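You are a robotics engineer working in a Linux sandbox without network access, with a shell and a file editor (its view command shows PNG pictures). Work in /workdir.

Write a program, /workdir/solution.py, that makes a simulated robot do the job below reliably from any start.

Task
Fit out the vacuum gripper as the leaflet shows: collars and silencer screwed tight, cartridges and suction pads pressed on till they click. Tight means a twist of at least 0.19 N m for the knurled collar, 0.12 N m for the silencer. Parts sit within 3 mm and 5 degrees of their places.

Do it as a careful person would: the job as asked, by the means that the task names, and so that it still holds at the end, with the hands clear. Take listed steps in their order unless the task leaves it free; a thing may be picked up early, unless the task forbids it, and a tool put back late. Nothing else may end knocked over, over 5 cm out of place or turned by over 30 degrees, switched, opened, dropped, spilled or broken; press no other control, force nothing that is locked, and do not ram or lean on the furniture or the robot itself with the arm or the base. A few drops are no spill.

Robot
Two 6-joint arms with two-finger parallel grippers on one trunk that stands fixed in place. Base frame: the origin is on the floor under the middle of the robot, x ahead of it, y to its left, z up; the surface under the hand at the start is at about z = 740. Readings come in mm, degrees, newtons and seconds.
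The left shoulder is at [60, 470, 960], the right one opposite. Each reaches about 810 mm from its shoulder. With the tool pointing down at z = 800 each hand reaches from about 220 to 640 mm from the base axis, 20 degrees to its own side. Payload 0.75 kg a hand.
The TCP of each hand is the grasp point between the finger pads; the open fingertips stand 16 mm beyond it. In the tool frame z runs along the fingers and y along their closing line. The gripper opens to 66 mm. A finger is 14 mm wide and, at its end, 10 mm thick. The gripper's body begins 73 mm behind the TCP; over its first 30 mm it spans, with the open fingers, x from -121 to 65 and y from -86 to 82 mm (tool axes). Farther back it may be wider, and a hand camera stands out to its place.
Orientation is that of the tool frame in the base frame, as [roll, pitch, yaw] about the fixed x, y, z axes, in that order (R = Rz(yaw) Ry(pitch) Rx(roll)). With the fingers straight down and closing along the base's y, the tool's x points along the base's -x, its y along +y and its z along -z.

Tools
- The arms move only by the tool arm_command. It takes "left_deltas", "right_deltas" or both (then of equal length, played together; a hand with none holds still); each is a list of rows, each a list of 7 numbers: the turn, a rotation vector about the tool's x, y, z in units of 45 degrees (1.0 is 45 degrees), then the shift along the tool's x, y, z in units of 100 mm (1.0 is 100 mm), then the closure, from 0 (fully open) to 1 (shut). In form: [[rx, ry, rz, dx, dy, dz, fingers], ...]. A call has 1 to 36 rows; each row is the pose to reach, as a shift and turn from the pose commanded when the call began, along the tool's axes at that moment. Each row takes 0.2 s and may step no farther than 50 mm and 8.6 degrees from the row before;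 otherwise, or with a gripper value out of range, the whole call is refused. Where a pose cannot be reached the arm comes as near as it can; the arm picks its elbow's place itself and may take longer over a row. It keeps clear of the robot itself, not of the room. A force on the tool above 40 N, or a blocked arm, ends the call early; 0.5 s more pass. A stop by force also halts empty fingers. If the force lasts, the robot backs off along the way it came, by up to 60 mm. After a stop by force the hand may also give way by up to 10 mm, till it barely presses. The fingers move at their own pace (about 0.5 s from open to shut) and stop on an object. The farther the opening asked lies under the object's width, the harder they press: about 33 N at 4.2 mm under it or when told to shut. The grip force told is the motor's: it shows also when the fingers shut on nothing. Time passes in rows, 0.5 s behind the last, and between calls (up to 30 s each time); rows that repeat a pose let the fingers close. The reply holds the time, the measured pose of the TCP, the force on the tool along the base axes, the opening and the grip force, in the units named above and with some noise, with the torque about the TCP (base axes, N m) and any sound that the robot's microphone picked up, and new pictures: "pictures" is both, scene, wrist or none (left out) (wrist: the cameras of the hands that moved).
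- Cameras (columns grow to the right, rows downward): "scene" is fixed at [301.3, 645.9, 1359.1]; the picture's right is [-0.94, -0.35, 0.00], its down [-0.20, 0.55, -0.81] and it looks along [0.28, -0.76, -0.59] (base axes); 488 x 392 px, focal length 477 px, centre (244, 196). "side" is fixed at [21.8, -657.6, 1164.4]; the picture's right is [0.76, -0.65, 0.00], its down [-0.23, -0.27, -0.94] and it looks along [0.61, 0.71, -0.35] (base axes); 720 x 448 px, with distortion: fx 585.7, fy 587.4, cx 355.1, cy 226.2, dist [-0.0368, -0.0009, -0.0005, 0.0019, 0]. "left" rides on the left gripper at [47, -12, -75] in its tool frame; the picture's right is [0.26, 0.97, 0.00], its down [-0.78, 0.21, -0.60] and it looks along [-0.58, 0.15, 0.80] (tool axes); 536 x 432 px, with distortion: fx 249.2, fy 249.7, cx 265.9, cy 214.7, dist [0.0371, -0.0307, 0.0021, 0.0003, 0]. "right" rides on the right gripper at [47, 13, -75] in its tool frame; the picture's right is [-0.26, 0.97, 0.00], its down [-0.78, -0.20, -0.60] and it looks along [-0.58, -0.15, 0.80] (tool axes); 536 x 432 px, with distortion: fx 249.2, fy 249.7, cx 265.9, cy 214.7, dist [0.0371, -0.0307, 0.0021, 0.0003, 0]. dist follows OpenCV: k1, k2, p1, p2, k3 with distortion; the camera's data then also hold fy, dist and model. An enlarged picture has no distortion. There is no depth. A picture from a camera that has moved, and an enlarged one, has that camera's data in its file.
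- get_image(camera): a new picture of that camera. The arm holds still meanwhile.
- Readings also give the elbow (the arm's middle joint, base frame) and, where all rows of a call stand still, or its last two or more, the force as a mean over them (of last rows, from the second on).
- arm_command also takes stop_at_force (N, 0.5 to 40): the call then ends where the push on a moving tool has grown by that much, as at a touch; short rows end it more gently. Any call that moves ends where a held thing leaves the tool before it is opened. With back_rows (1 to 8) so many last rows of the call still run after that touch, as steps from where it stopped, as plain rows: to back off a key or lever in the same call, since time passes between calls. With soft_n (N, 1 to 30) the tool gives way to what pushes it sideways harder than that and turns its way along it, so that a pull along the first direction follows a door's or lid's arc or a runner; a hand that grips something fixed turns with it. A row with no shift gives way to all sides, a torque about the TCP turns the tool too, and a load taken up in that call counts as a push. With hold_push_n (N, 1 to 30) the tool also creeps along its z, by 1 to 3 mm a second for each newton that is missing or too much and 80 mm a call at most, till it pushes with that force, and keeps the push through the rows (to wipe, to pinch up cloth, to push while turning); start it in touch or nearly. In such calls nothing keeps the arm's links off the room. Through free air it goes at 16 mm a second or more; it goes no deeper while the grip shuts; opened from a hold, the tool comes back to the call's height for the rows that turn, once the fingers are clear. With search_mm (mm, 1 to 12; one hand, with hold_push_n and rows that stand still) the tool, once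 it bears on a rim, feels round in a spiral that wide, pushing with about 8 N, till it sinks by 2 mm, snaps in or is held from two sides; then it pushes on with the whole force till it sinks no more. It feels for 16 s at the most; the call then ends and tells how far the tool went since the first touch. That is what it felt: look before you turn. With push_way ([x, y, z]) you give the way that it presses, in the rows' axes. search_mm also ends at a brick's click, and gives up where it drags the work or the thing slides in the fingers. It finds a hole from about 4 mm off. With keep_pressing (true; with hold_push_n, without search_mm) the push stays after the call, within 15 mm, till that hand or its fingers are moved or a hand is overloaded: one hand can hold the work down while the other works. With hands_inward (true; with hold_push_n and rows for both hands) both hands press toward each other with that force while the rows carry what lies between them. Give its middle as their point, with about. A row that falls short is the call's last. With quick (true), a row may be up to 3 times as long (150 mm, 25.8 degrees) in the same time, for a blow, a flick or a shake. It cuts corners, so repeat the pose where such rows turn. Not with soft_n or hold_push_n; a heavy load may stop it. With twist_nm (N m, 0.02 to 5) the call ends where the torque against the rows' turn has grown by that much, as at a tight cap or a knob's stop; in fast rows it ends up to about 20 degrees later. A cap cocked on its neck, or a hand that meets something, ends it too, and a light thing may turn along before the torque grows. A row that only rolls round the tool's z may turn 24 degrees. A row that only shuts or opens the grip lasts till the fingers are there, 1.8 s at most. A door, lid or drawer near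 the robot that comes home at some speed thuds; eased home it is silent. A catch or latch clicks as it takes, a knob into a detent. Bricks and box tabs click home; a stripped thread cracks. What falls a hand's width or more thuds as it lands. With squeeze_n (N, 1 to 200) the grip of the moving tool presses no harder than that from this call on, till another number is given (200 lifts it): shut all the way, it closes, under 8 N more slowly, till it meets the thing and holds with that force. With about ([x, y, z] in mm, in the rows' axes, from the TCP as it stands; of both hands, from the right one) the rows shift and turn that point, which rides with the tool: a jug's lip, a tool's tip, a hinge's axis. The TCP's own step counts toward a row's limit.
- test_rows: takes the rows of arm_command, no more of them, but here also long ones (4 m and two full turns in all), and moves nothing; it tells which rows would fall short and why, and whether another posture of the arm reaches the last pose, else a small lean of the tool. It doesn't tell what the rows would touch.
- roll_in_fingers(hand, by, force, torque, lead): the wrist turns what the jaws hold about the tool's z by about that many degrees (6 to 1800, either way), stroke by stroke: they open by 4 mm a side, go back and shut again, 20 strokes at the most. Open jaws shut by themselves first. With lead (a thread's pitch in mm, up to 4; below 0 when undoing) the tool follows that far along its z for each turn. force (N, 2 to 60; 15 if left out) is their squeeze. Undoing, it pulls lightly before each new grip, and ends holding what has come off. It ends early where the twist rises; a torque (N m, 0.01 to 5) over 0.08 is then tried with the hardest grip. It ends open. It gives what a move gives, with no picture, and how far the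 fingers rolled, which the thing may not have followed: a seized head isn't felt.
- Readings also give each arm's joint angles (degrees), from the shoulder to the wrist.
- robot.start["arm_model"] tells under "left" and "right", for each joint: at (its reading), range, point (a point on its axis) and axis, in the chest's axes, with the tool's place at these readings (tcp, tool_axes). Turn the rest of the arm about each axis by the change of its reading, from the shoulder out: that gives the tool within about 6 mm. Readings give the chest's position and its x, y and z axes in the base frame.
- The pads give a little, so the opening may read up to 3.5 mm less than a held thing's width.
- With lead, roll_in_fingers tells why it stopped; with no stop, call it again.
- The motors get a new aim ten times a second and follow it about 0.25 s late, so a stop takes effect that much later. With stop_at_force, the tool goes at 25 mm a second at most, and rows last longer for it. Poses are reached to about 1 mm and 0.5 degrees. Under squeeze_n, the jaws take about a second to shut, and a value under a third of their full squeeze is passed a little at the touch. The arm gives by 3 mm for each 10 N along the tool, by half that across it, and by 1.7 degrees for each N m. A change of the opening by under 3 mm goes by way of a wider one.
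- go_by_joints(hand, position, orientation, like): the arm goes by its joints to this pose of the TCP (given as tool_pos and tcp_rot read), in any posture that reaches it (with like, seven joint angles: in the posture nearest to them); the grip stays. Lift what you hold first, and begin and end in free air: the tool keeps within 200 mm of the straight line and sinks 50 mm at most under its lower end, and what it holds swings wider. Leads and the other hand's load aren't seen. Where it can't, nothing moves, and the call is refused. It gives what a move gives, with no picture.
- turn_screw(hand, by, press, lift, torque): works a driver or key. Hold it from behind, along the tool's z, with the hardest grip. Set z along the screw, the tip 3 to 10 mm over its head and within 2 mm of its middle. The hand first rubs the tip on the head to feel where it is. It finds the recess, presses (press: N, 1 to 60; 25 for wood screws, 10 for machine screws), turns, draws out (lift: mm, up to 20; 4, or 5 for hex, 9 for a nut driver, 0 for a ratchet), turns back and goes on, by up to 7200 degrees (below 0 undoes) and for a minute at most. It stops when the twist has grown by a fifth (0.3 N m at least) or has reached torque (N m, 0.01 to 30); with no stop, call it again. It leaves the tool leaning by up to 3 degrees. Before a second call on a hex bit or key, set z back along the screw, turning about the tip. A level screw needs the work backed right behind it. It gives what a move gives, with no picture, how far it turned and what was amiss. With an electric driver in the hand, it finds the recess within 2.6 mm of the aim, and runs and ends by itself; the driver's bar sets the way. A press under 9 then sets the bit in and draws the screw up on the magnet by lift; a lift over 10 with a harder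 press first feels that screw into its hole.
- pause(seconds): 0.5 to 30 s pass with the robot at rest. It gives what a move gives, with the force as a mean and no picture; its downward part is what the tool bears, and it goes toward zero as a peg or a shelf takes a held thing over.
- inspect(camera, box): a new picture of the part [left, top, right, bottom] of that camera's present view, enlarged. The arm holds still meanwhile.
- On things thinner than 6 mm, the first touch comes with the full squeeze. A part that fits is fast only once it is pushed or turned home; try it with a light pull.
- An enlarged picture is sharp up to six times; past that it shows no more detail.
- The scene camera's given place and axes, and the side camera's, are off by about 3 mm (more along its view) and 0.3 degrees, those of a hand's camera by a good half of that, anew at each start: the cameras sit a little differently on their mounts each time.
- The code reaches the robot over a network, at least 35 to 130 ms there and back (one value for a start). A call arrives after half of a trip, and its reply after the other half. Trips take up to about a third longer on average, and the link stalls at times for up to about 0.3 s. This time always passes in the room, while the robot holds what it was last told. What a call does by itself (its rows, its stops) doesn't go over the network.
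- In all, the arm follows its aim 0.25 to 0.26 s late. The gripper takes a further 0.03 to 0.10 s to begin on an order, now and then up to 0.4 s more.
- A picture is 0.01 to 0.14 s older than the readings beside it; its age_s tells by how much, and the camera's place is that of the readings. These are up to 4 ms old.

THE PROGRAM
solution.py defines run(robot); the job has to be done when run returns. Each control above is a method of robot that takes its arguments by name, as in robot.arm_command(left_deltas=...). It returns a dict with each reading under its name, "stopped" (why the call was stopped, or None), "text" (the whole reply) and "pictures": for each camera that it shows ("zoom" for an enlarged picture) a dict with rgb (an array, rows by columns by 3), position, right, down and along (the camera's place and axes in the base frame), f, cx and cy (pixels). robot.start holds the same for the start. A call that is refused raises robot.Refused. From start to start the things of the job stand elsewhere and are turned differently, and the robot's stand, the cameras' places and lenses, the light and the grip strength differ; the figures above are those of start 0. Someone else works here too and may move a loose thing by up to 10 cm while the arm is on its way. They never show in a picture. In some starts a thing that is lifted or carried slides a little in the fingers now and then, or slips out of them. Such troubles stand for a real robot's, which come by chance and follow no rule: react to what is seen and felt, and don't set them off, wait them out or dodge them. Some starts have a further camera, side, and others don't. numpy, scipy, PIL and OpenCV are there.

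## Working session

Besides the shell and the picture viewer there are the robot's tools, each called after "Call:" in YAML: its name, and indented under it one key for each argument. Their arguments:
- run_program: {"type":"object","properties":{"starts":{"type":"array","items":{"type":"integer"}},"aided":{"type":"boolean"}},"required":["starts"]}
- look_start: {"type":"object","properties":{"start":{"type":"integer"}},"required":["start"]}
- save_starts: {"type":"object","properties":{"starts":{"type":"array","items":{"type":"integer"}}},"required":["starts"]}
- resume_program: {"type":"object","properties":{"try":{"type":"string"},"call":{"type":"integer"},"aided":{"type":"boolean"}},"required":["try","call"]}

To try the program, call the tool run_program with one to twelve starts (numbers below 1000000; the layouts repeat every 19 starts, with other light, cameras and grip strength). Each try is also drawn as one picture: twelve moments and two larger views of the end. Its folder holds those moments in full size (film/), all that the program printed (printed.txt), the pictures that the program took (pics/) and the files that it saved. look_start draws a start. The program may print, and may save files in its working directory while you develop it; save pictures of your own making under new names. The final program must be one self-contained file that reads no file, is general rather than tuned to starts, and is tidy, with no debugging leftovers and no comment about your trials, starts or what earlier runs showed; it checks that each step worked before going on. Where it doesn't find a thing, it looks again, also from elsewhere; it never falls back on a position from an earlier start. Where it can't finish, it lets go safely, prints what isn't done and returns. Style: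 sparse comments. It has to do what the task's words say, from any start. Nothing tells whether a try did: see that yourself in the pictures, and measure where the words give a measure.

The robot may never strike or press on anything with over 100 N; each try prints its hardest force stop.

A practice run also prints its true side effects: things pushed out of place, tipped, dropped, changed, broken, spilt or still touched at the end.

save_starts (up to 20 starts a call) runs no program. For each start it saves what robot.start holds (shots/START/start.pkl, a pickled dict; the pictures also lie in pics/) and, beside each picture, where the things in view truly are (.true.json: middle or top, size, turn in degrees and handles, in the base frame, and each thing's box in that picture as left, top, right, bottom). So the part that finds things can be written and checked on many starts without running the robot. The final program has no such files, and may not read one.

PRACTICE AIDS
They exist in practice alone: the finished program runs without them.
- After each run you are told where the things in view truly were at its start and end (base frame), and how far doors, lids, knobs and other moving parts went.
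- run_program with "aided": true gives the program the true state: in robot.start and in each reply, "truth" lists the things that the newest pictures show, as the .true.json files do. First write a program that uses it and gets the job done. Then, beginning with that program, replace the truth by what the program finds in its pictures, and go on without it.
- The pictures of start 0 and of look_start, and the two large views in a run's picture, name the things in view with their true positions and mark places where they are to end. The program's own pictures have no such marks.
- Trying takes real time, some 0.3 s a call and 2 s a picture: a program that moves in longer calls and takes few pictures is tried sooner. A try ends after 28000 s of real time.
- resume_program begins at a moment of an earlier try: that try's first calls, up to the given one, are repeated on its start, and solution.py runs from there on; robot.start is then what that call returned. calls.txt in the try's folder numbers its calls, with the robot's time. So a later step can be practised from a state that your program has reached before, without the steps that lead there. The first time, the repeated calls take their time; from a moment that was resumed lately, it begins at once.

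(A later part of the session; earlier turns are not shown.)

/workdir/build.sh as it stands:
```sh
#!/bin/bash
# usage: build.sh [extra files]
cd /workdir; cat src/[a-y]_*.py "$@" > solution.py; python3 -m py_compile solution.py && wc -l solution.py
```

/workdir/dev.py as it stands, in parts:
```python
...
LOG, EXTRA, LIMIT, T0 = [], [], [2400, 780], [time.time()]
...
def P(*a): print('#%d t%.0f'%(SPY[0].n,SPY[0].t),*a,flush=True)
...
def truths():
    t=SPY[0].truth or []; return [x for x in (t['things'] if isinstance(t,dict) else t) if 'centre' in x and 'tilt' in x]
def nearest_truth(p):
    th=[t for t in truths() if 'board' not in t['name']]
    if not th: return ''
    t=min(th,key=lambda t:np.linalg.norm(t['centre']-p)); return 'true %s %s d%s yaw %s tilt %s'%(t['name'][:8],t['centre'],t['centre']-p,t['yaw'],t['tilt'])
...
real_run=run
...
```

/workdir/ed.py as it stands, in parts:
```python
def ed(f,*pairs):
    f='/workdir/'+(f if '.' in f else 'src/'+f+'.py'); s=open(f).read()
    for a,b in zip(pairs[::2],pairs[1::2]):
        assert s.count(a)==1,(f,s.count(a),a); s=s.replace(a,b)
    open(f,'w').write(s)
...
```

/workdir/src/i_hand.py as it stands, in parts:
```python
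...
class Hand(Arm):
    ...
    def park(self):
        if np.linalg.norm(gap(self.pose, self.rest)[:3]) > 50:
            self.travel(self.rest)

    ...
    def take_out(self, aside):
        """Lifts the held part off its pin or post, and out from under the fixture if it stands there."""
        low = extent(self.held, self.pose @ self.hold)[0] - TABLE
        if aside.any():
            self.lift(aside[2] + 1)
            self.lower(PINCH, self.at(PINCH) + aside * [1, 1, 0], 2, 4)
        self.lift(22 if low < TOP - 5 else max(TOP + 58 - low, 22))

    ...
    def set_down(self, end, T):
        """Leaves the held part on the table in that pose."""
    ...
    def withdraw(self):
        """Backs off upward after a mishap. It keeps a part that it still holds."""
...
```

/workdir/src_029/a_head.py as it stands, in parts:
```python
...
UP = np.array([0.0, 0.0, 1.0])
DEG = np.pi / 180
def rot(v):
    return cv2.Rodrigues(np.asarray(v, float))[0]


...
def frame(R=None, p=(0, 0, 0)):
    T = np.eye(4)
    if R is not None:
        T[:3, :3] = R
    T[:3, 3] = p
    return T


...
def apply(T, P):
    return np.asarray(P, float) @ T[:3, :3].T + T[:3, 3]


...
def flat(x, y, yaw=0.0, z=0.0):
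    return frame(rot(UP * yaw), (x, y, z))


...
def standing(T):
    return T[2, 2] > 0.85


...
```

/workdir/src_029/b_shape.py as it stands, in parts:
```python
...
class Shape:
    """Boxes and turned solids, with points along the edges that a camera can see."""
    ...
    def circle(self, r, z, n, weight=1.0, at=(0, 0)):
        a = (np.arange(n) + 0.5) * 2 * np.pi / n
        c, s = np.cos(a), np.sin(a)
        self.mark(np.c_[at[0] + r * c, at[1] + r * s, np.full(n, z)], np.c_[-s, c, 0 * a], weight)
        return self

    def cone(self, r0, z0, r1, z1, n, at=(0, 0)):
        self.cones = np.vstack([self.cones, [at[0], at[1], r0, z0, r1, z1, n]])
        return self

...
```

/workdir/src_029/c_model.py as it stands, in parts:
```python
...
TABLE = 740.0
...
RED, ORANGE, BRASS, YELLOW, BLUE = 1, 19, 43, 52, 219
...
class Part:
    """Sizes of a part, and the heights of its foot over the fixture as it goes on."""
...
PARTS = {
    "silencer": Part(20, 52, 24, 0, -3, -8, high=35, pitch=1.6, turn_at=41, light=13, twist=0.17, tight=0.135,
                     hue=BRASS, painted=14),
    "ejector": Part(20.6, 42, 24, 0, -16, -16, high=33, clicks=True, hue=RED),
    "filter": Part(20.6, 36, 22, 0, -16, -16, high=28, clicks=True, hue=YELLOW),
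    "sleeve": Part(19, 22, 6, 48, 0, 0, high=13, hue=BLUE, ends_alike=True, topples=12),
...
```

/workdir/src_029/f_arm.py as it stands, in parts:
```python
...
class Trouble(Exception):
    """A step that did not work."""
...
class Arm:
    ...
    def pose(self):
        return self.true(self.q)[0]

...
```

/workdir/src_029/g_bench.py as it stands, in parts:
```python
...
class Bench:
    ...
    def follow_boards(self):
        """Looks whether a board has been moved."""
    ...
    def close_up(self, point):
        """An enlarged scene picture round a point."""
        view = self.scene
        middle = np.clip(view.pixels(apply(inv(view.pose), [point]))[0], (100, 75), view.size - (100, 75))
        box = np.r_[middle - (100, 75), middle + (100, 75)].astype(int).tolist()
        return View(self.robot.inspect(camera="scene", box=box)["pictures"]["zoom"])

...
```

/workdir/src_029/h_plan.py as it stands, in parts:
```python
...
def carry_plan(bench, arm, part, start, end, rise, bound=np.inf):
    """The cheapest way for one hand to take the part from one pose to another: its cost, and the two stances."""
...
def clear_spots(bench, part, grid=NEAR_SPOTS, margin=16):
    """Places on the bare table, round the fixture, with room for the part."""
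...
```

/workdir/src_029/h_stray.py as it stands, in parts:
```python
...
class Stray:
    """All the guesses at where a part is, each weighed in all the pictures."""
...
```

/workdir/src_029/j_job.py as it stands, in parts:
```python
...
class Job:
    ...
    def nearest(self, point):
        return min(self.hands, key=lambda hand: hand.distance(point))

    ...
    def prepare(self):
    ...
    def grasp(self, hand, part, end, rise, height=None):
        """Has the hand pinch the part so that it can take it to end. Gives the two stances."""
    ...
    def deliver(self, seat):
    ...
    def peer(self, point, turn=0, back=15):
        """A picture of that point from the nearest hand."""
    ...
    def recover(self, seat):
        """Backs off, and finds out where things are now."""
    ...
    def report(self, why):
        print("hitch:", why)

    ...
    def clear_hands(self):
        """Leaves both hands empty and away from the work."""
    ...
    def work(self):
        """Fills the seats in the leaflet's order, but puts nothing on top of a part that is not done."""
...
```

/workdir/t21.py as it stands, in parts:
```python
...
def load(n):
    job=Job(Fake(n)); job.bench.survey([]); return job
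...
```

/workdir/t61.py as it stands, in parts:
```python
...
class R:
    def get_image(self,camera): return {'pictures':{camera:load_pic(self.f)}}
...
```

View /workdir/runs/029_start57/film.png

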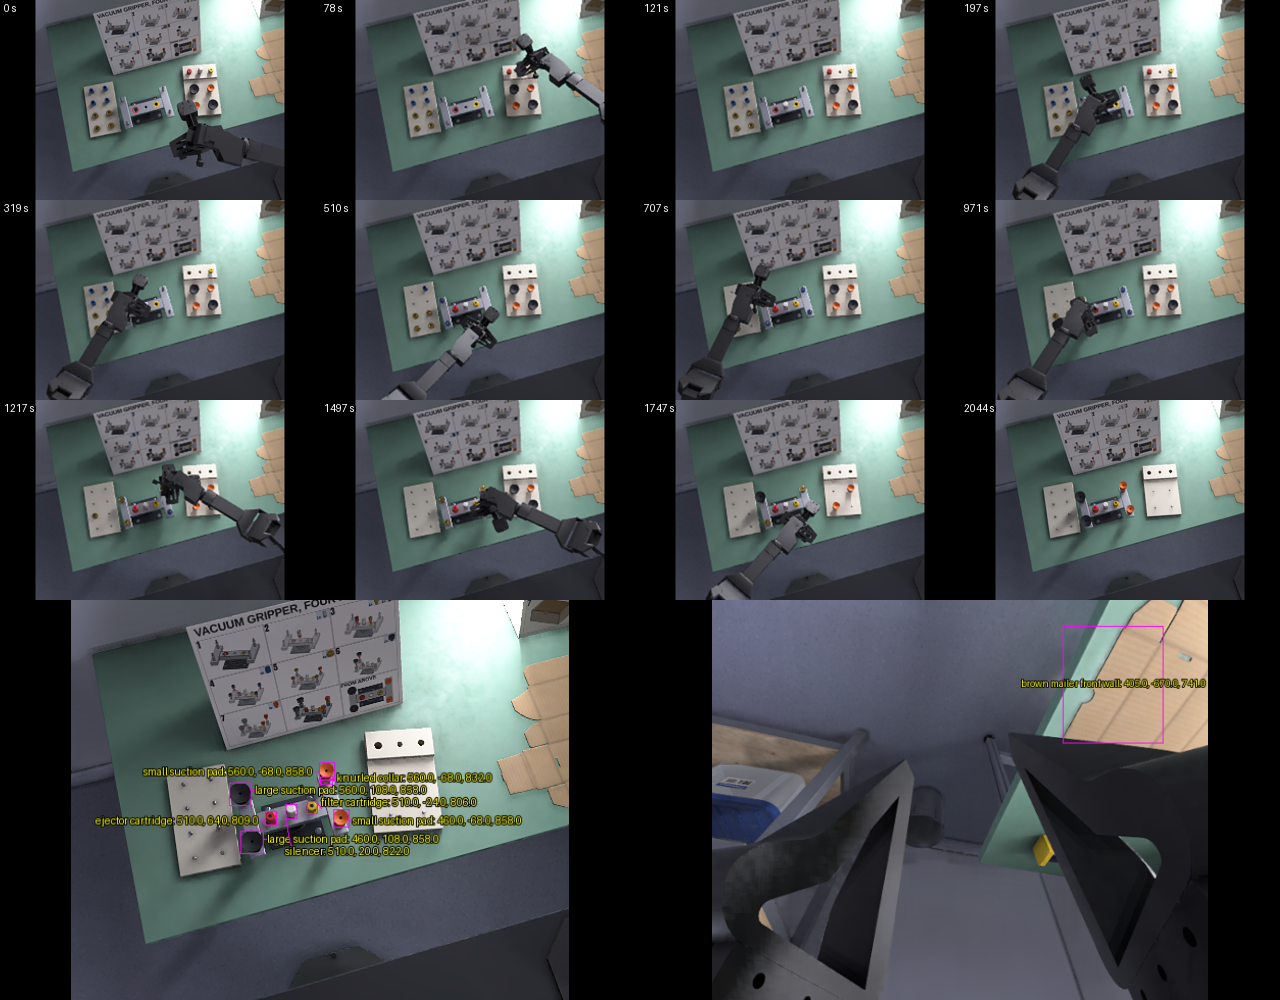

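```bash
cd /workdir; cat ed.py; cat > p1.py <<'EOF'
from ed import ed
ed('c_model',
'''TOP = 64.0
''','''TOP = 64.0
PAD_FOOT = 8.0
''',
'''    s = Shape().cone(8, 0, 8, 11, 4).circle(8, 0, 20).cone(ridge - 5, 11, ridge - 5, 35, 0)
''','''    s = Shape().cone(PAD_FOOT, 0, PAD_FOOT, 11, 4).circle(PAD_FOOT, 0, 20).cone(ridge - 5, 11, ridge - 5, 35, 0)
''',
'''    topples: float = 0.0
''','''    topples: float = 0.0
    slope: float = 0.0
''',
'''(-self.height / 2, 0, self.width / 2))
''','''(-self.height / 2, 0, self.width / 2))

    @property
    def propped(self):
        """A pad's pose on the rim of its foot and on its first ridge."""
        level = np.cos(self.slope * DEG)
        return frame(rot((0, (90 - self.slope) * DEG, 0)), (-level * self.height / 2, 0, level * PAD_FOOT))
''',
'''Part(42, 36, 15, 48, 36, 36, clicks=True)''','''Part(42, 36, 15, 48, 36, 36, clicks=True, slope=34)''',
'''clicks=True, hue=ORANGE)''','''clicks=True, hue=ORANGE, slope=19)''',
'''    return ways + [(spec.lying, np.arange(0, 180 * len(ways), 15) * DEG)]
''','''    headings = np.arange(0, 180 * len(ways), 15) * DEG
    return ways + [(spec.lying, headings)] + [(spec.propped, headings)] * bool(spec.slope)
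''')
ed('f_arm','''    """A step that did not work."""
''','''    """A step that did not work."""


class DeadEnd(Trouble):
    """A step that is not worth another try."""
''')
ed('g_bench',
'''        self.fumbles, self.either_end = 0, False
''','''        self.fumbles, self.searches, self.either_end = 0, 0, False
''',
'''        self.things.append(part)

    def lose''','''        self.things.append(part)
        if part in self.lost:
            self.lost.remove(part)

    def lose''',
'''        part.either_end = PARTS[part.kind].ends_alike
        self.lost.append(part)
''','''        part.searches, part.either_end = 0, PARTS[part.kind].ends_alike
        self.lost.append(part)

    def stock(self, kind):
        return [t for t in self.things if t.kind == kind and t.base is not self.frame]
''')
ed('j_job',
'''PEERS = [(0, 15), (30, 130), (-30, 70)]
''','''PEERS = [(0, 15), (30, 130), (-30, 70)]
SWEEPS = (0, 25, -25)
''',
'''        parts = [t for t in self.bench.things if t.kind == seat.kind and t.base is not self.bench.frame]
        if not parts:
            raise Trouble("no %s''','''        parts = self.bench.stock(seat.kind)
        if not parts:
            raise DeadEnd("no %s''',
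'''raise Trouble("there is no way''','''raise DeadEnd("there is no way''',
'''    def sweep(self, point):
        """Pictures to look for a stray in, from the scene camera and then from the hands."""
        around = [point + 230 * rot(UP * a * DEG)[0] for a in range(0, 360, 60)]
        yield self.bench.close_up(point), point, 160
        yield self.peer(point), point, 100
        for p in around:
            yield self.bench.close_up(p), p, 160
        for turn in (40, -40):
            middle = self.bench.frame.pose[:3, 3]
            yield self.peer(middle, turn, 200), middle, 130
        for p in around[::2] + around[1::2]:
            yield self.peer((2 * p + point) / 3), (2 * p + point) / 3, 100

    def search(self, part, seat):
        """Finds a part again: on a pin or in a hole, or wherever it has come to lie."""
        stray = Stray(self.bench, part, seat)
        for sight in self.sweep(part.pose[:3, 3] * [1, 1, 0] + UP * TABLE):
''','''    def park(self):
        for hand in self.hands:
            hand.park()

    def sweep(self, point, turn):
        """Pictures to look for a stray in, from the scene camera and then from the hands."""
        around = [point + 230 * rot(UP * (a + turn) * DEG)[0] for a in range(0, 360, 60)]
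        yield self.bench.close_up(point), point, 160
        yield self.peer(point, turn), point, 100
        for p in around:
            self.park()
            yield self.bench.close_up(p), p, 160
        for side in (40, -40):
            middle = self.bench.frame.pose[:3, 3]
            yield self.peer(middle, side - abs(turn) * np.sign(side), 200), middle, 130
        for p in around[::2] + around[1::2]:
            yield self.peer((2 * p + point) / 3, turn), (2 * p + point) / 3, 100

    def search(self, part, seat):
        """Finds a part again: on a pin or in a hole, or wherever it has come to lie."""
        self.park()
        self.bench.follow_boards()
        stray, turn = Stray(self.bench, part, seat), SWEEPS[part.searches]
        part.searches += 1
        for sight in self.sweep(part.pose[:3, 3] * [1, 1, 0] + UP * TABLE, turn):
''',
'''        if self.bench.lost:
            for hand in self.hands:
                hand.park()
            self.bench.follow_boards()
            while self.bench.lost:
                part = self.bench.lost.pop()
                if part is seat.part:
                    seat.part = None
                self.search(part, seat)

    def step(self, seat):
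        if any(hand.held for hand in self.hands):
            self.deliver(seat)
        elif not seat.part:
''','''        if seat.part in self.bench.lost:
            seat.part = None
        for part in [part for part in self.bench.lost if not part.searches]:
            self.search(part, seat)

    def step(self, seat):
        missing = [part for part in self.bench.lost if part.kind == seat.kind and part.searches < len(SWEEPS)]
        if any(hand.held for hand in self.hands):
            self.deliver(seat)
        elif not seat.part and missing and not self.bench.stock(seat.kind):
            self.search(missing[0], seat)
        elif not seat.part:
''',
'''            except self.faults as why:
                self.report(why)
                mishaps, upset''','''            except DeadEnd as why:
                return self.report(why)
            except self.faults as why:
                self.report(why)
                mishaps, upset''')
EOF
python3 p1.py && diff -r src_029 src | grep -c '^[<>]'; cat e14.py
```

```text
def ed(f,*pairs):
    f='/workdir/'+(f if '.' in f else 'src/'+f+'.py'); s=open(f).read()
    for a,b in zip(pairs[::2],pairs[1::2]):
        assert s.count(a)==1,(f,s.count(a),a); s=s.replace(a,b)
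    open(f,'w').write(s)
def cut(f,a,b,new):
    f='/workdir/'+(f if '.' in f else 'src/'+f+'.py'); s=open(f).read(); i=s.index(a); j=s.index(b,i+1) if b else len(s)
    open(f,'w').write(s[:i]+new+s[j:])
79

def main(robot):
    LIMIT[1]=1500
    job=Job(robot); job.prepare(); b=job.bench
    k=int(abs(robot.start['left_tool_pos'][0]*10))%4
    job.fill(job.seats[3+k]); seat=job.seats[7+k]
    P('===== FLIP',seat.at); upset=False
    for k in range(8):
        try:
            if upset: job.recover(seat); upset=False
            if seat.part: job.turn_over(seat); break
            job.step(seat)
        except job.faults as why: job.report(why); upset=True
    job.fill(seat)
    job.clear_hands(); robot.get_image(camera='scene')
    P('END',seat.done,[(t['centre'],t['tilt']) for t in truths() if 'collar' in t['name'] and t['centre'][2]!=760])
```

```bash
cd /workdir; python3 - <<'EOF'
from ed import ed
ed('j_job','side - abs(turn) * np.sign(side), 200','side, 200')
EOF
cat runs/029_start57/pics/000_scene.json; echo; cat > e15.py <<'EOF'

def main(robot):
    LIMIT[1]=2700
    at=np.array(robot.start['pictures']['scene']['position'])
    if any(np.linalg.norm(at-p)<0.5 for p in WHOLE):
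        real_run(robot); robot.get_image(camera='scene')
        return P('END',[(t['name'][:5],t['tilt']) for t in truths() if t['tilt']>2])
    rng=np.random.default_rng(int(abs(robot.start['left_tool_pos'][0]*1000+robot.start['right_tool_pos'][1]*10)))
    job=Job(robot); job.prepare(); b=job.bench
    for kind,k in (('large pad',0),('small pad',0),('large pad',1),('small pad',1)):
        seat=[s for s in job.seats if s.kind==kind][k]; P('=====',kind)
        try:
            part=[t for t in b.things if t.kind==kind and t.base in b.boards][0]
            spots=clear_spots(b,part); found=None
            for _ in range(40):
                end=flat(*spots[rng.integers(len(spots))][:2],rng.uniform(0,6.3),TABLE)@PARTS[kind].propped
                hand=job.nearest(part.pose[:3,3])
                if carry_plan(b,hand,part,part.pose,end,14)[1]: found=end; break
            if found is None: P('no way'); continue
            A,B=job.grasp(hand,part,end,14); hand.take_out(A.aside); hand.set_down(end,B.pose); hand.withdraw()
            a=rng.uniform(0,6.3); part.place=flat(*(end[:2,3]+70*np.array([np.cos(a),np.sin(a)])),0,TABLE); b.lose(part)
        except job.faults as why:
            job.report(why); job.clear_hands(); continue
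        upset=True
        for k in range(9):
            try:
                if upset: job.recover(seat); upset=False
                if part not in b.things and not any(h.held for h in job.hands): break
                if part in b.things and standing(part.pose): break
                job.step(seat)
            except job.faults as why:
                job.report(why); upset=True
        try:
            for h in job.hands: h.withdraw()
            job.peer(part.pose[:3,3])
        except job.faults as why: job.report(why)
        P('RESULT',kind,'steps',k,part in b.things,nearest_truth(apply(part.pose,UP*PARTS[kind].height/2)))
        job.clear_hands()
EOF
python3 - <<'EOF'
import json
w=[json.load(open(f'/workdir/runs/029_start{n}/pics/000_scene.json'))['position'] for n in (55,57)]
open('/workdir/e15.py','a').write('WHOLE=%r\n'%w); print(w)
EOF
./build.sh dev.py e15.py
```

```text
{"position": [211.3, 41.0, 1911.8], "right": [-0.2634, -0.9647, 0.0], "down": [-0.9256, 0.2527, -0.2817], "along": [0.2718, -0.0742, -0.9595], "f": 538.5, "cx": 244.0, "cy": 196.0, "age_s": 0.022}
[[280.4, -441.0, 1879.2], [211.3, 41.0, 1911.8]]
2094 solution.py
```

Call:
run_program:
  starts: [55,57,1,3,7,12]
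  aided: true

```text
start 55: the program ran to its end; ended at 1843 s after 1085 calls; force stops 0; side effects: none; picture: runs/030_start55/film.png
truly, at the start (base frame, mm): spacer sleeve middle [570.0, 211.0, 765.0], turned 81.0 degrees; spacer sleeve middle [561.0, 152.0, 765.0], turned 81.0 degrees; spacer sleeve middle [515.0, 220.0, 765.0], turned 81.0 degrees; spacer sleeve middle [506.0, 161.0, 765.0], turned 81.0 degrees; knurled collar middle [460.0, 229.0, 760.0], turned 81.0 degrees; large suction pad middle [597.0, -129.0, 772.0], turned 100.0 degrees; knurled collar middle [450.0, 169.0, 760.0], turned 81.0 degrees; large suction pad middle [536.0, -213.0, 772.0], turned 100.0 degrees; knurled collar middle [404.0, 237.0, 760.0], turned 81.0 degrees; small suction pad middle [609.0, -200.0, 772.0], turned 100.0 degrees; knurled collar middle [395.0, 178.0, 760.0], turned 81.0 degrees; small suction pad middle [524.0, -142.0, 772.0], turned 100.0 degrees; silencer middle [685.0, -151.0, 784.0], turned 100.0 degrees; ejector cartridge middle [677.0, -103.0, 771.0], turned 100.0 degrees; filter cartridge middle [694.0, -198.0, 768.0], turned 100.0 degrees; brown mailer front wall middle [405.0, -670.0, 741.0], turned to 0.0 degrees (shut 90.0, open 0.0)
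truly, at the end (base frame, mm): spacer sleeve middle [460.0, 108.0, 815.0], turned 70.0 degrees; spacer sleeve middle [460.0, -68.0, 815.0], turned 61.0 degrees; spacer sleeve middle [560.0, 108.0, 815.0], turned 77.0 degrees; spacer sleeve middle [560.0, -68.0, 815.0], turned 154.0 degrees; knurled collar middle [560.0, 108.0, 832.0], turned 64.0 degrees; large suction pad middle [460.0, 108.0, 858.0], turned 124.0 degrees; knurled collar middle [460.0, -68.0, 832.0], turned 27.0 degrees; large suction pad middle [560.0, 108.0, 858.0], turned -155.0 degrees; knurled collar middle [560.0, -68.0, 832.0], turned -141.0 degrees; small suction pad middle [560.0, -68.0, 858.0], turned 114.0 degrees; knurled collar middle [460.0, 108.0, 832.0], turned 59.0 degrees; small suction pad middle [460.0, -68.0, 858.0], turned 136.0 degrees; silencer middle [510.0, 20.0, 822.0], turned 127.0 degrees; ejector cartridge middle [510.0, 64.0, 809.0], turned 97.0 degrees; filter cartridge middle [510.0, -24.0, 807.0], turned 122.0 degrees; brown mailer front wall middle [405.0, -670.0, 741.0], turned to 0.0 degrees (shut 90.0, open 0.0)
truly, parts that move: brown mailer front wall turns from 90 (shut) to 0 (open) degrees: 0 at the start, 0 to 0 on the way, 0 at the end

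start 57: the program ran to its end; ended at 1983 s after 1160 calls; force stops 0; side effects: none; picture: runs/030_start57/film.png
truly, at the start (base frame, mm): spacer sleeve middle [654.0, 229.0, 765.0], turned 86.0 degrees; spacer sleeve middle [649.0, 169.0, 765.0], turned 86.0 degrees; spacer sleeve middle [598.0, 233.0, 765.0], turned 86.0 degrees; spacer sleeve middle [594.0, 173.0, 765.0], turned 86.0 degrees; knurled collar middle [542.0, 237.0, 760.0], turned 86.0 degrees; large suction pad middle [536.0, -201.0, 772.0], turned 79.0 degrees; knurled collar middle [538.0, 177.0, 760.0], turned 86.0 degrees; large suction pad middle [450.0, -257.0, 772.0], turned 79.0 degrees; knurled collar middle [486.0, 241.0, 760.0], turned 86.0 degrees; small suction pad middle [522.0, -272.0, 772.0], turned 79.0 degrees; knurled collar middle [482.0, 181.0, 760.0], turned 86.0 degrees; small suction pad middle [464.0, -186.0, 772.0], turned 79.0 degrees; silencer middle [612.0, -253.0, 784.0], turned 79.0 degrees; ejector cartridge middle [621.0, -206.0, 771.0], turned 79.0 degrees; filter cartridge middle [602.0, -300.0, 768.0], turned 79.0 degrees; pad board middle [533.0, -237.0, 753.0], turned -101.0 degrees
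truly, at the end (base frame, mm): spacer sleeve middle [560.0, -68.0, 815.0], turned 55.0 degrees; spacer sleeve middle [460.0, -68.0, 815.0], turned 66.0 degrees; spacer sleeve middle [560.0, 108.0, 815.0], turned 72.0 degrees; spacer sleeve middle [460.0, 108.0, 815.0], turned 98.0 degrees; knurled collar middle [560.0, -68.0, 832.0], turned -8.0 degrees; large suction pad middle [460.0, 108.0, 858.0], turned 155.0 degrees; knurled collar middle [460.0, -68.0, 832.0], turned 60.0 degrees; large suction pad middle [560.0, 108.0, 859.0], turned 163.0 degrees; knurled collar middle [460.0, 108.0, 832.0], turned 60.0 degrees; small suction pad middle [460.0, -68.0, 858.0], turned 102.0 degrees; knurled collar middle [560.0, 108.0, 832.0], turned 50.0 degrees; small suction pad middle [560.0, -68.0, 858.0], turned 81.0 degrees; silencer middle [510.0, 20.0, 822.0], turned 104.0 degrees; ejector cartridge middle [511.0, 64.0, 809.0], turned 136.0 degrees; filter cartridge middle [510.0, -24.0, 806.0], turned 106.0 degrees; brown mailer front wall middle [405.0, -670.0, 741.0], turned to 0.0 degrees (shut 90.0, open 0.0)
truly, parts that move: brown mailer front wall turns from 90 (shut) to 0 (open) degrees: 0 at the start, 0 to 0 on the way, 0 at the end

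start 1: the program ran to its end; ended at 600 s after 261 calls; force stops 0; side effects: none; picture: runs/030_start1/film.png
truly, at the start (base frame, mm): spacer sleeve middle [592.0, 151.0, 765.0], turned 58.0 degrees; spacer sleeve middle [560.0, 100.0, 765.0], turned 58.0 degrees; spacer sleeve middle [544.0, 180.0, 765.0], turned 58.0 degrees; spacer sleeve middle [512.0, 129.0, 765.0], turned 58.0 degrees; knurled collar middle [497.0, 210.0, 760.0], turned 58.0 degrees; large suction pad middle [494.0, -101.0, 772.0], turned 100.0 degrees; knurled collar middle [465.0, 159.0, 760.0], turned 58.0 degrees; large suction pad middle [434.0, -185.0, 772.0], turned 100.0 degrees; knurled collar middle [449.0, 240.0, 760.0], turned 58.0 degrees; small suction pad middle [507.0, -172.0, 772.0], turned 100.0 degrees; knurled collar middle [417.0, 189.0, 760.0], turned 58.0 degrees; small suction pad middle [421.0, -114.0, 772.0], turned 100.0 degrees; silencer middle [583.0, -122.0, 784.0], turned 100.0 degrees; ejector cartridge middle [575.0, -75.0, 771.0], turned 100.0 degrees; filter cartridge middle [591.0, -169.0, 768.0], turned 100.0 degrees; pad board middle [504.0, -136.0, 753.0], turned -80.0 degrees
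truly, at the end (base frame, mm): spacer sleeve middle [592.0, 151.0, 765.0], turned 58.0 degrees; spacer sleeve middle [560.0, 100.0, 765.0], turned 58.0 degrees; spacer sleeve middle [544.0, 180.0, 765.0], turned 58.0 degrees; spacer sleeve middle [512.0, 129.0, 765.0], turned 58.0 degrees; knurled collar middle [497.0, 210.0, 760.0], turned 58.0 degrees; large suction pad middle [494.0, -101.0, 772.0], turned 100.0 degrees; knurled collar middle [465.0, 159.0, 760.0], turned 58.0 degrees; large suction pad middle [351.0, -217.0, 758.0], turned 145.0 degrees; knurled collar middle [449.0, 240.0, 760.0], turned 58.0 degrees; small suction pad middle [621.0, -252.0, 758.0], turned 128.0 degrees; knurled collar middle [417.0, 189.0, 760.0], turned 58.0 degrees; small suction pad middle [560.0, -250.0, 758.0], turned 57.0 degrees; silencer middle [583.0, -122.0, 784.0], turned 100.0 degrees; ejector cartridge middle [575.0, -75.0, 771.0], turned 100.0 degrees; filter cartridge middle [591.0, -169.0, 768.0], turned 100.0 degrees; brown mailer front wall middle [305.0, -670.0, 741.0], turned to 0.0 degrees (shut 90.0, open 0.0)
truly, parts that move: brown mailer front wall turns from 90 (shut) to 0 (open) degrees: 0 at the start, 0 to 0 on the way, 0 at the end

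start 3: the program ran to its end; ended at 693 s after 320 calls; force stops 0; side effects: none; picture: runs/030_start3/film.png
truly, at the start (base frame, mm): spacer sleeve middle [584.0, 284.0, 765.0], turned 89.0 degrees; spacer sleeve middle [583.0, 224.0, 765.0], turned 89.0 degrees; spacer sleeve middle [528.0, 284.0, 765.0], turned 89.0 degrees; spacer sleeve middle [527.0, 224.0, 765.0], turned 89.0 degrees; knurled collar middle [472.0, 285.0, 760.0], turned 89.0 degrees; large suction pad middle [607.0, -165.0, 772.0], turned 59.0 degrees; knurled collar middle [471.0, 225.0, 760.0], turned 89.0 degrees; large suction pad middle [506.0, -189.0, 772.0], turned 59.0 degrees; knurled collar middle [416.0, 285.0, 760.0], turned 89.0 degrees; small suction pad middle [569.0, -227.0, 772.0], turned 59.0 degrees; knurled collar middle [415.0, 225.0, 760.0], turned 89.0 degrees; small suction pad middle [543.0, -127.0, 772.0], turned 59.0 degrees; silencer middle [660.0, -239.0, 784.0], turned 59.0 degrees; ejector cartridge middle [685.0, -198.0, 771.0], turned 59.0 degrees; filter cartridge middle [635.0, -280.0, 768.0], turned 59.0 degrees; brown mailer front wall middle [406.0, -670.0, 741.0], turned to 0.0 degrees (shut 90.0, open 0.0)
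truly, at the end (base frame, mm): spacer sleeve middle [584.0, 284.0, 765.0], turned 89.0 degrees; spacer sleeve middle [583.0, 224.0, 765.0], turned 89.0 degrees; spacer sleeve middle [528.0, 284.0, 765.0], turned 89.0 degrees; spacer sleeve middle [527.0, 224.0, 765.0], turned 89.0 degrees; knurled collar middle [472.0, 285.0, 760.0], turned 89.0 degrees; large suction pad middle [391.0, -98.0, 758.0], turned 105.0 degrees; knurled collar middle [471.0, 225.0, 760.0], turned 89.0 degrees; large suction pad middle [389.0, 109.0, 758.0], turned -11.0 degrees; knurled collar middle [416.0, 285.0, 760.0], turned 89.0 degrees; small suction pad middle [662.0, 290.0, 758.0], turned -64.0 degrees; knurled collar middle [415.0, 225.0, 760.0], turned 89.0 degrees; small suction pad middle [423.0, -159.0, 758.0], turned -10.0 degrees; silencer middle [659.0, -239.0, 784.0], turned 60.0 degrees; ejector cartridge middle [684.0, -198.0, 771.0], turned 59.0 degrees; filter cartridge middle [635.0, -281.0, 768.0], turned 59.0 degrees; brown mailer front wall middle [406.0, -670.0, 741.0], turned to 0.0 degrees (shut 90.0, open 0.0)
truly, parts that move: brown mailer front wall turns from 90 (shut) to 0 (open) degrees: 0 at the start, 0 to 0 on the way, 0 at the end

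start 7: the program ran to its end; ended at 1008 s after 533 calls; force stops 0; side effects: none; picture: runs/030_start7/film.png
truly, at the start (base frame, mm): spacer sleeve middle [515.0, 130.0, 765.0], turned 61.0 degrees; spacer sleeve middle [486.0, 78.0, 765.0], turned 61.0 degrees; spacer sleeve middle [466.0, 157.0, 765.0], turned 61.0 degrees; spacer sleeve middle [437.0, 105.0, 765.0], turned 61.0 degrees; knurled collar middle [417.0, 184.0, 760.0], turned 61.0 degrees; large suction pad middle [429.0, -185.0, 772.0], turned 107.0 degrees; knurled collar middle [388.0, 132.0, 760.0], turned 61.0 degrees; large suction pad middle [379.0, -276.0, 772.0], turned 107.0 degrees; knurled collar middle [368.0, 212.0, 760.0], turned 61.0 degrees; small suction pad middle [450.0, -254.0, 772.0], turned 107.0 degrees; knurled collar middle [339.0, 159.0, 760.0], turned 61.0 degrees; small suction pad middle [358.0, -207.0, 772.0], turned 107.0 degrees; silencer middle [519.0, -195.0, 784.0], turned 107.0 degrees; ejector cartridge middle [505.0, -149.0, 771.0], turned 107.0 degrees; filter cartridge middle [534.0, -241.0, 768.0], turned 107.0 degrees; sleeve board middle [427.0, 145.0, 750.0], turned -119.0 degrees
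truly, at the end (base frame, mm): spacer sleeve middle [515.0, 130.0, 765.0], turned 61.0 degrees; spacer sleeve middle [486.0, 78.0, 765.0], turned 61.0 degrees; spacer sleeve middle [466.0, 157.0, 765.0], turned 61.0 degrees; spacer sleeve middle [437.0, 105.0, 765.0], turned 61.0 degrees; knurled collar middle [417.0, 184.0, 760.0], turned 61.0 degrees; large suction pad middle [255.0, -170.0, 759.0], turned -102.0 degrees; knurled collar middle [388.0, 132.0, 760.0], turned 61.0 degrees; large suction pad middle [482.0, -59.0, 758.0], turned 159.0 degrees; knurled collar middle [368.0, 212.0, 760.0], turned 61.0 degrees; small suction pad middle [249.0, -83.0, 754.0], turned -160.0 degrees; knurled collar middle [339.0, 159.0, 760.0], turned 61.0 degrees; small suction pad middle [541.0, 240.0, 758.0], turned -92.0 degrees; silencer middle [520.0, -195.0, 784.0], turned 107.0 degrees; ejector cartridge middle [506.0, -149.0, 771.0], turned 107.0 degrees; filter cartridge middle [534.0, -240.0, 768.0], turned 107.0 degrees; brown mailer front wall middle [256.0, -720.0, 741.0], turned to 0.0 degrees (shut 90.0, open 0.0)
truly, parts that move: brown mailer front wall turns from 90 (shut) to 0 (open) degrees: 0 at the start, 0 to 0 on the way, 0 at the end

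start 12: the program ran to its end; ended at 1261 s after 708 calls; force stops 0; side effects: none; picture: runs/030_start12/film.png
truly, at the start (base frame, mm): spacer sleeve middle [546.0, 281.0, 765.0], turned 69.0 degrees; spacer sleeve middle [525.0, 225.0, 765.0], turned 69.0 degrees; spacer sleeve middle [493.0, 301.0, 765.0], turned 69.0 degrees; spacer sleeve middle [472.0, 244.0, 765.0], turned 69.0 degrees; knurled collar middle [441.0, 320.0, 760.0], turned 69.0 degrees; large suction pad middle [514.0, -95.0, 772.0], turned 67.0 degrees; knurled collar middle [420.0, 264.0, 760.0], turned 69.0 degrees; large suction pad middle [418.0, -133.0, 772.0], turned 67.0 degrees; knurled collar middle [388.0, 340.0, 760.0], turned 69.0 degrees; small suction pad middle [486.0, -162.0, 772.0], turned 67.0 degrees; knurled collar middle [367.0, 284.0, 760.0], turned 69.0 degrees; small suction pad middle [445.0, -67.0, 772.0], turned 67.0 degrees; silencer middle [577.0, -161.0, 784.0], turned 67.0 degrees; ejector cartridge middle [596.0, -116.0, 771.0], turned 67.0 degrees; filter cartridge middle [559.0, -205.0, 768.0], turned 67.0 degrees; sleeve board middle [457.0, 282.0, 750.0], turned -111.0 degrees
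truly, at the end (base frame, mm): spacer sleeve middle [546.0, 281.0, 765.0], turned 69.0 degrees; spacer sleeve middle [525.0, 225.0, 765.0], turned 69.0 degrees; spacer sleeve middle [493.0, 301.0, 765.0], turned 69.0 degrees; spacer sleeve middle [472.0, 244.0, 765.0], turned 69.0 degrees; knurled collar middle [441.0, 320.0, 760.0], turned 69.0 degrees; large suction pad middle [311.0, -30.0, 758.0], turned -124.0 degrees; knurled collar middle [420.0, 264.0, 760.0], turned 69.0 degrees; large suction pad middle [349.0, -59.0, 758.0], turned 168.0 degrees; knurled collar middle [388.0, 340.0, 760.0], turned 69.0 degrees; small suction pad middle [525.0, 0.0, 754.0], turned -11.0 degrees; knurled collar middle [367.0, 284.0, 760.0], turned 69.0 degrees; small suction pad middle [532.0, 389.0, 754.0], turned 167.0 degrees; silencer middle [578.0, -161.0, 784.0], turned 67.0 degrees; ejector cartridge middle [596.0, -116.0, 771.0], turned 67.0 degrees; filter cartridge middle [559.0, -205.0, 768.0], turned 67.0 degrees; brown mailer right front ear middle [307.0, -675.0, 741.0], turned to -0.0 degrees (shut 90.0, open 0.0)
truly, parts that move: brown mailer right front ear turns from 90 (shut) to 0 (open) degrees: -0 at the start, -0 to -0 on the way, -0 at the end
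```

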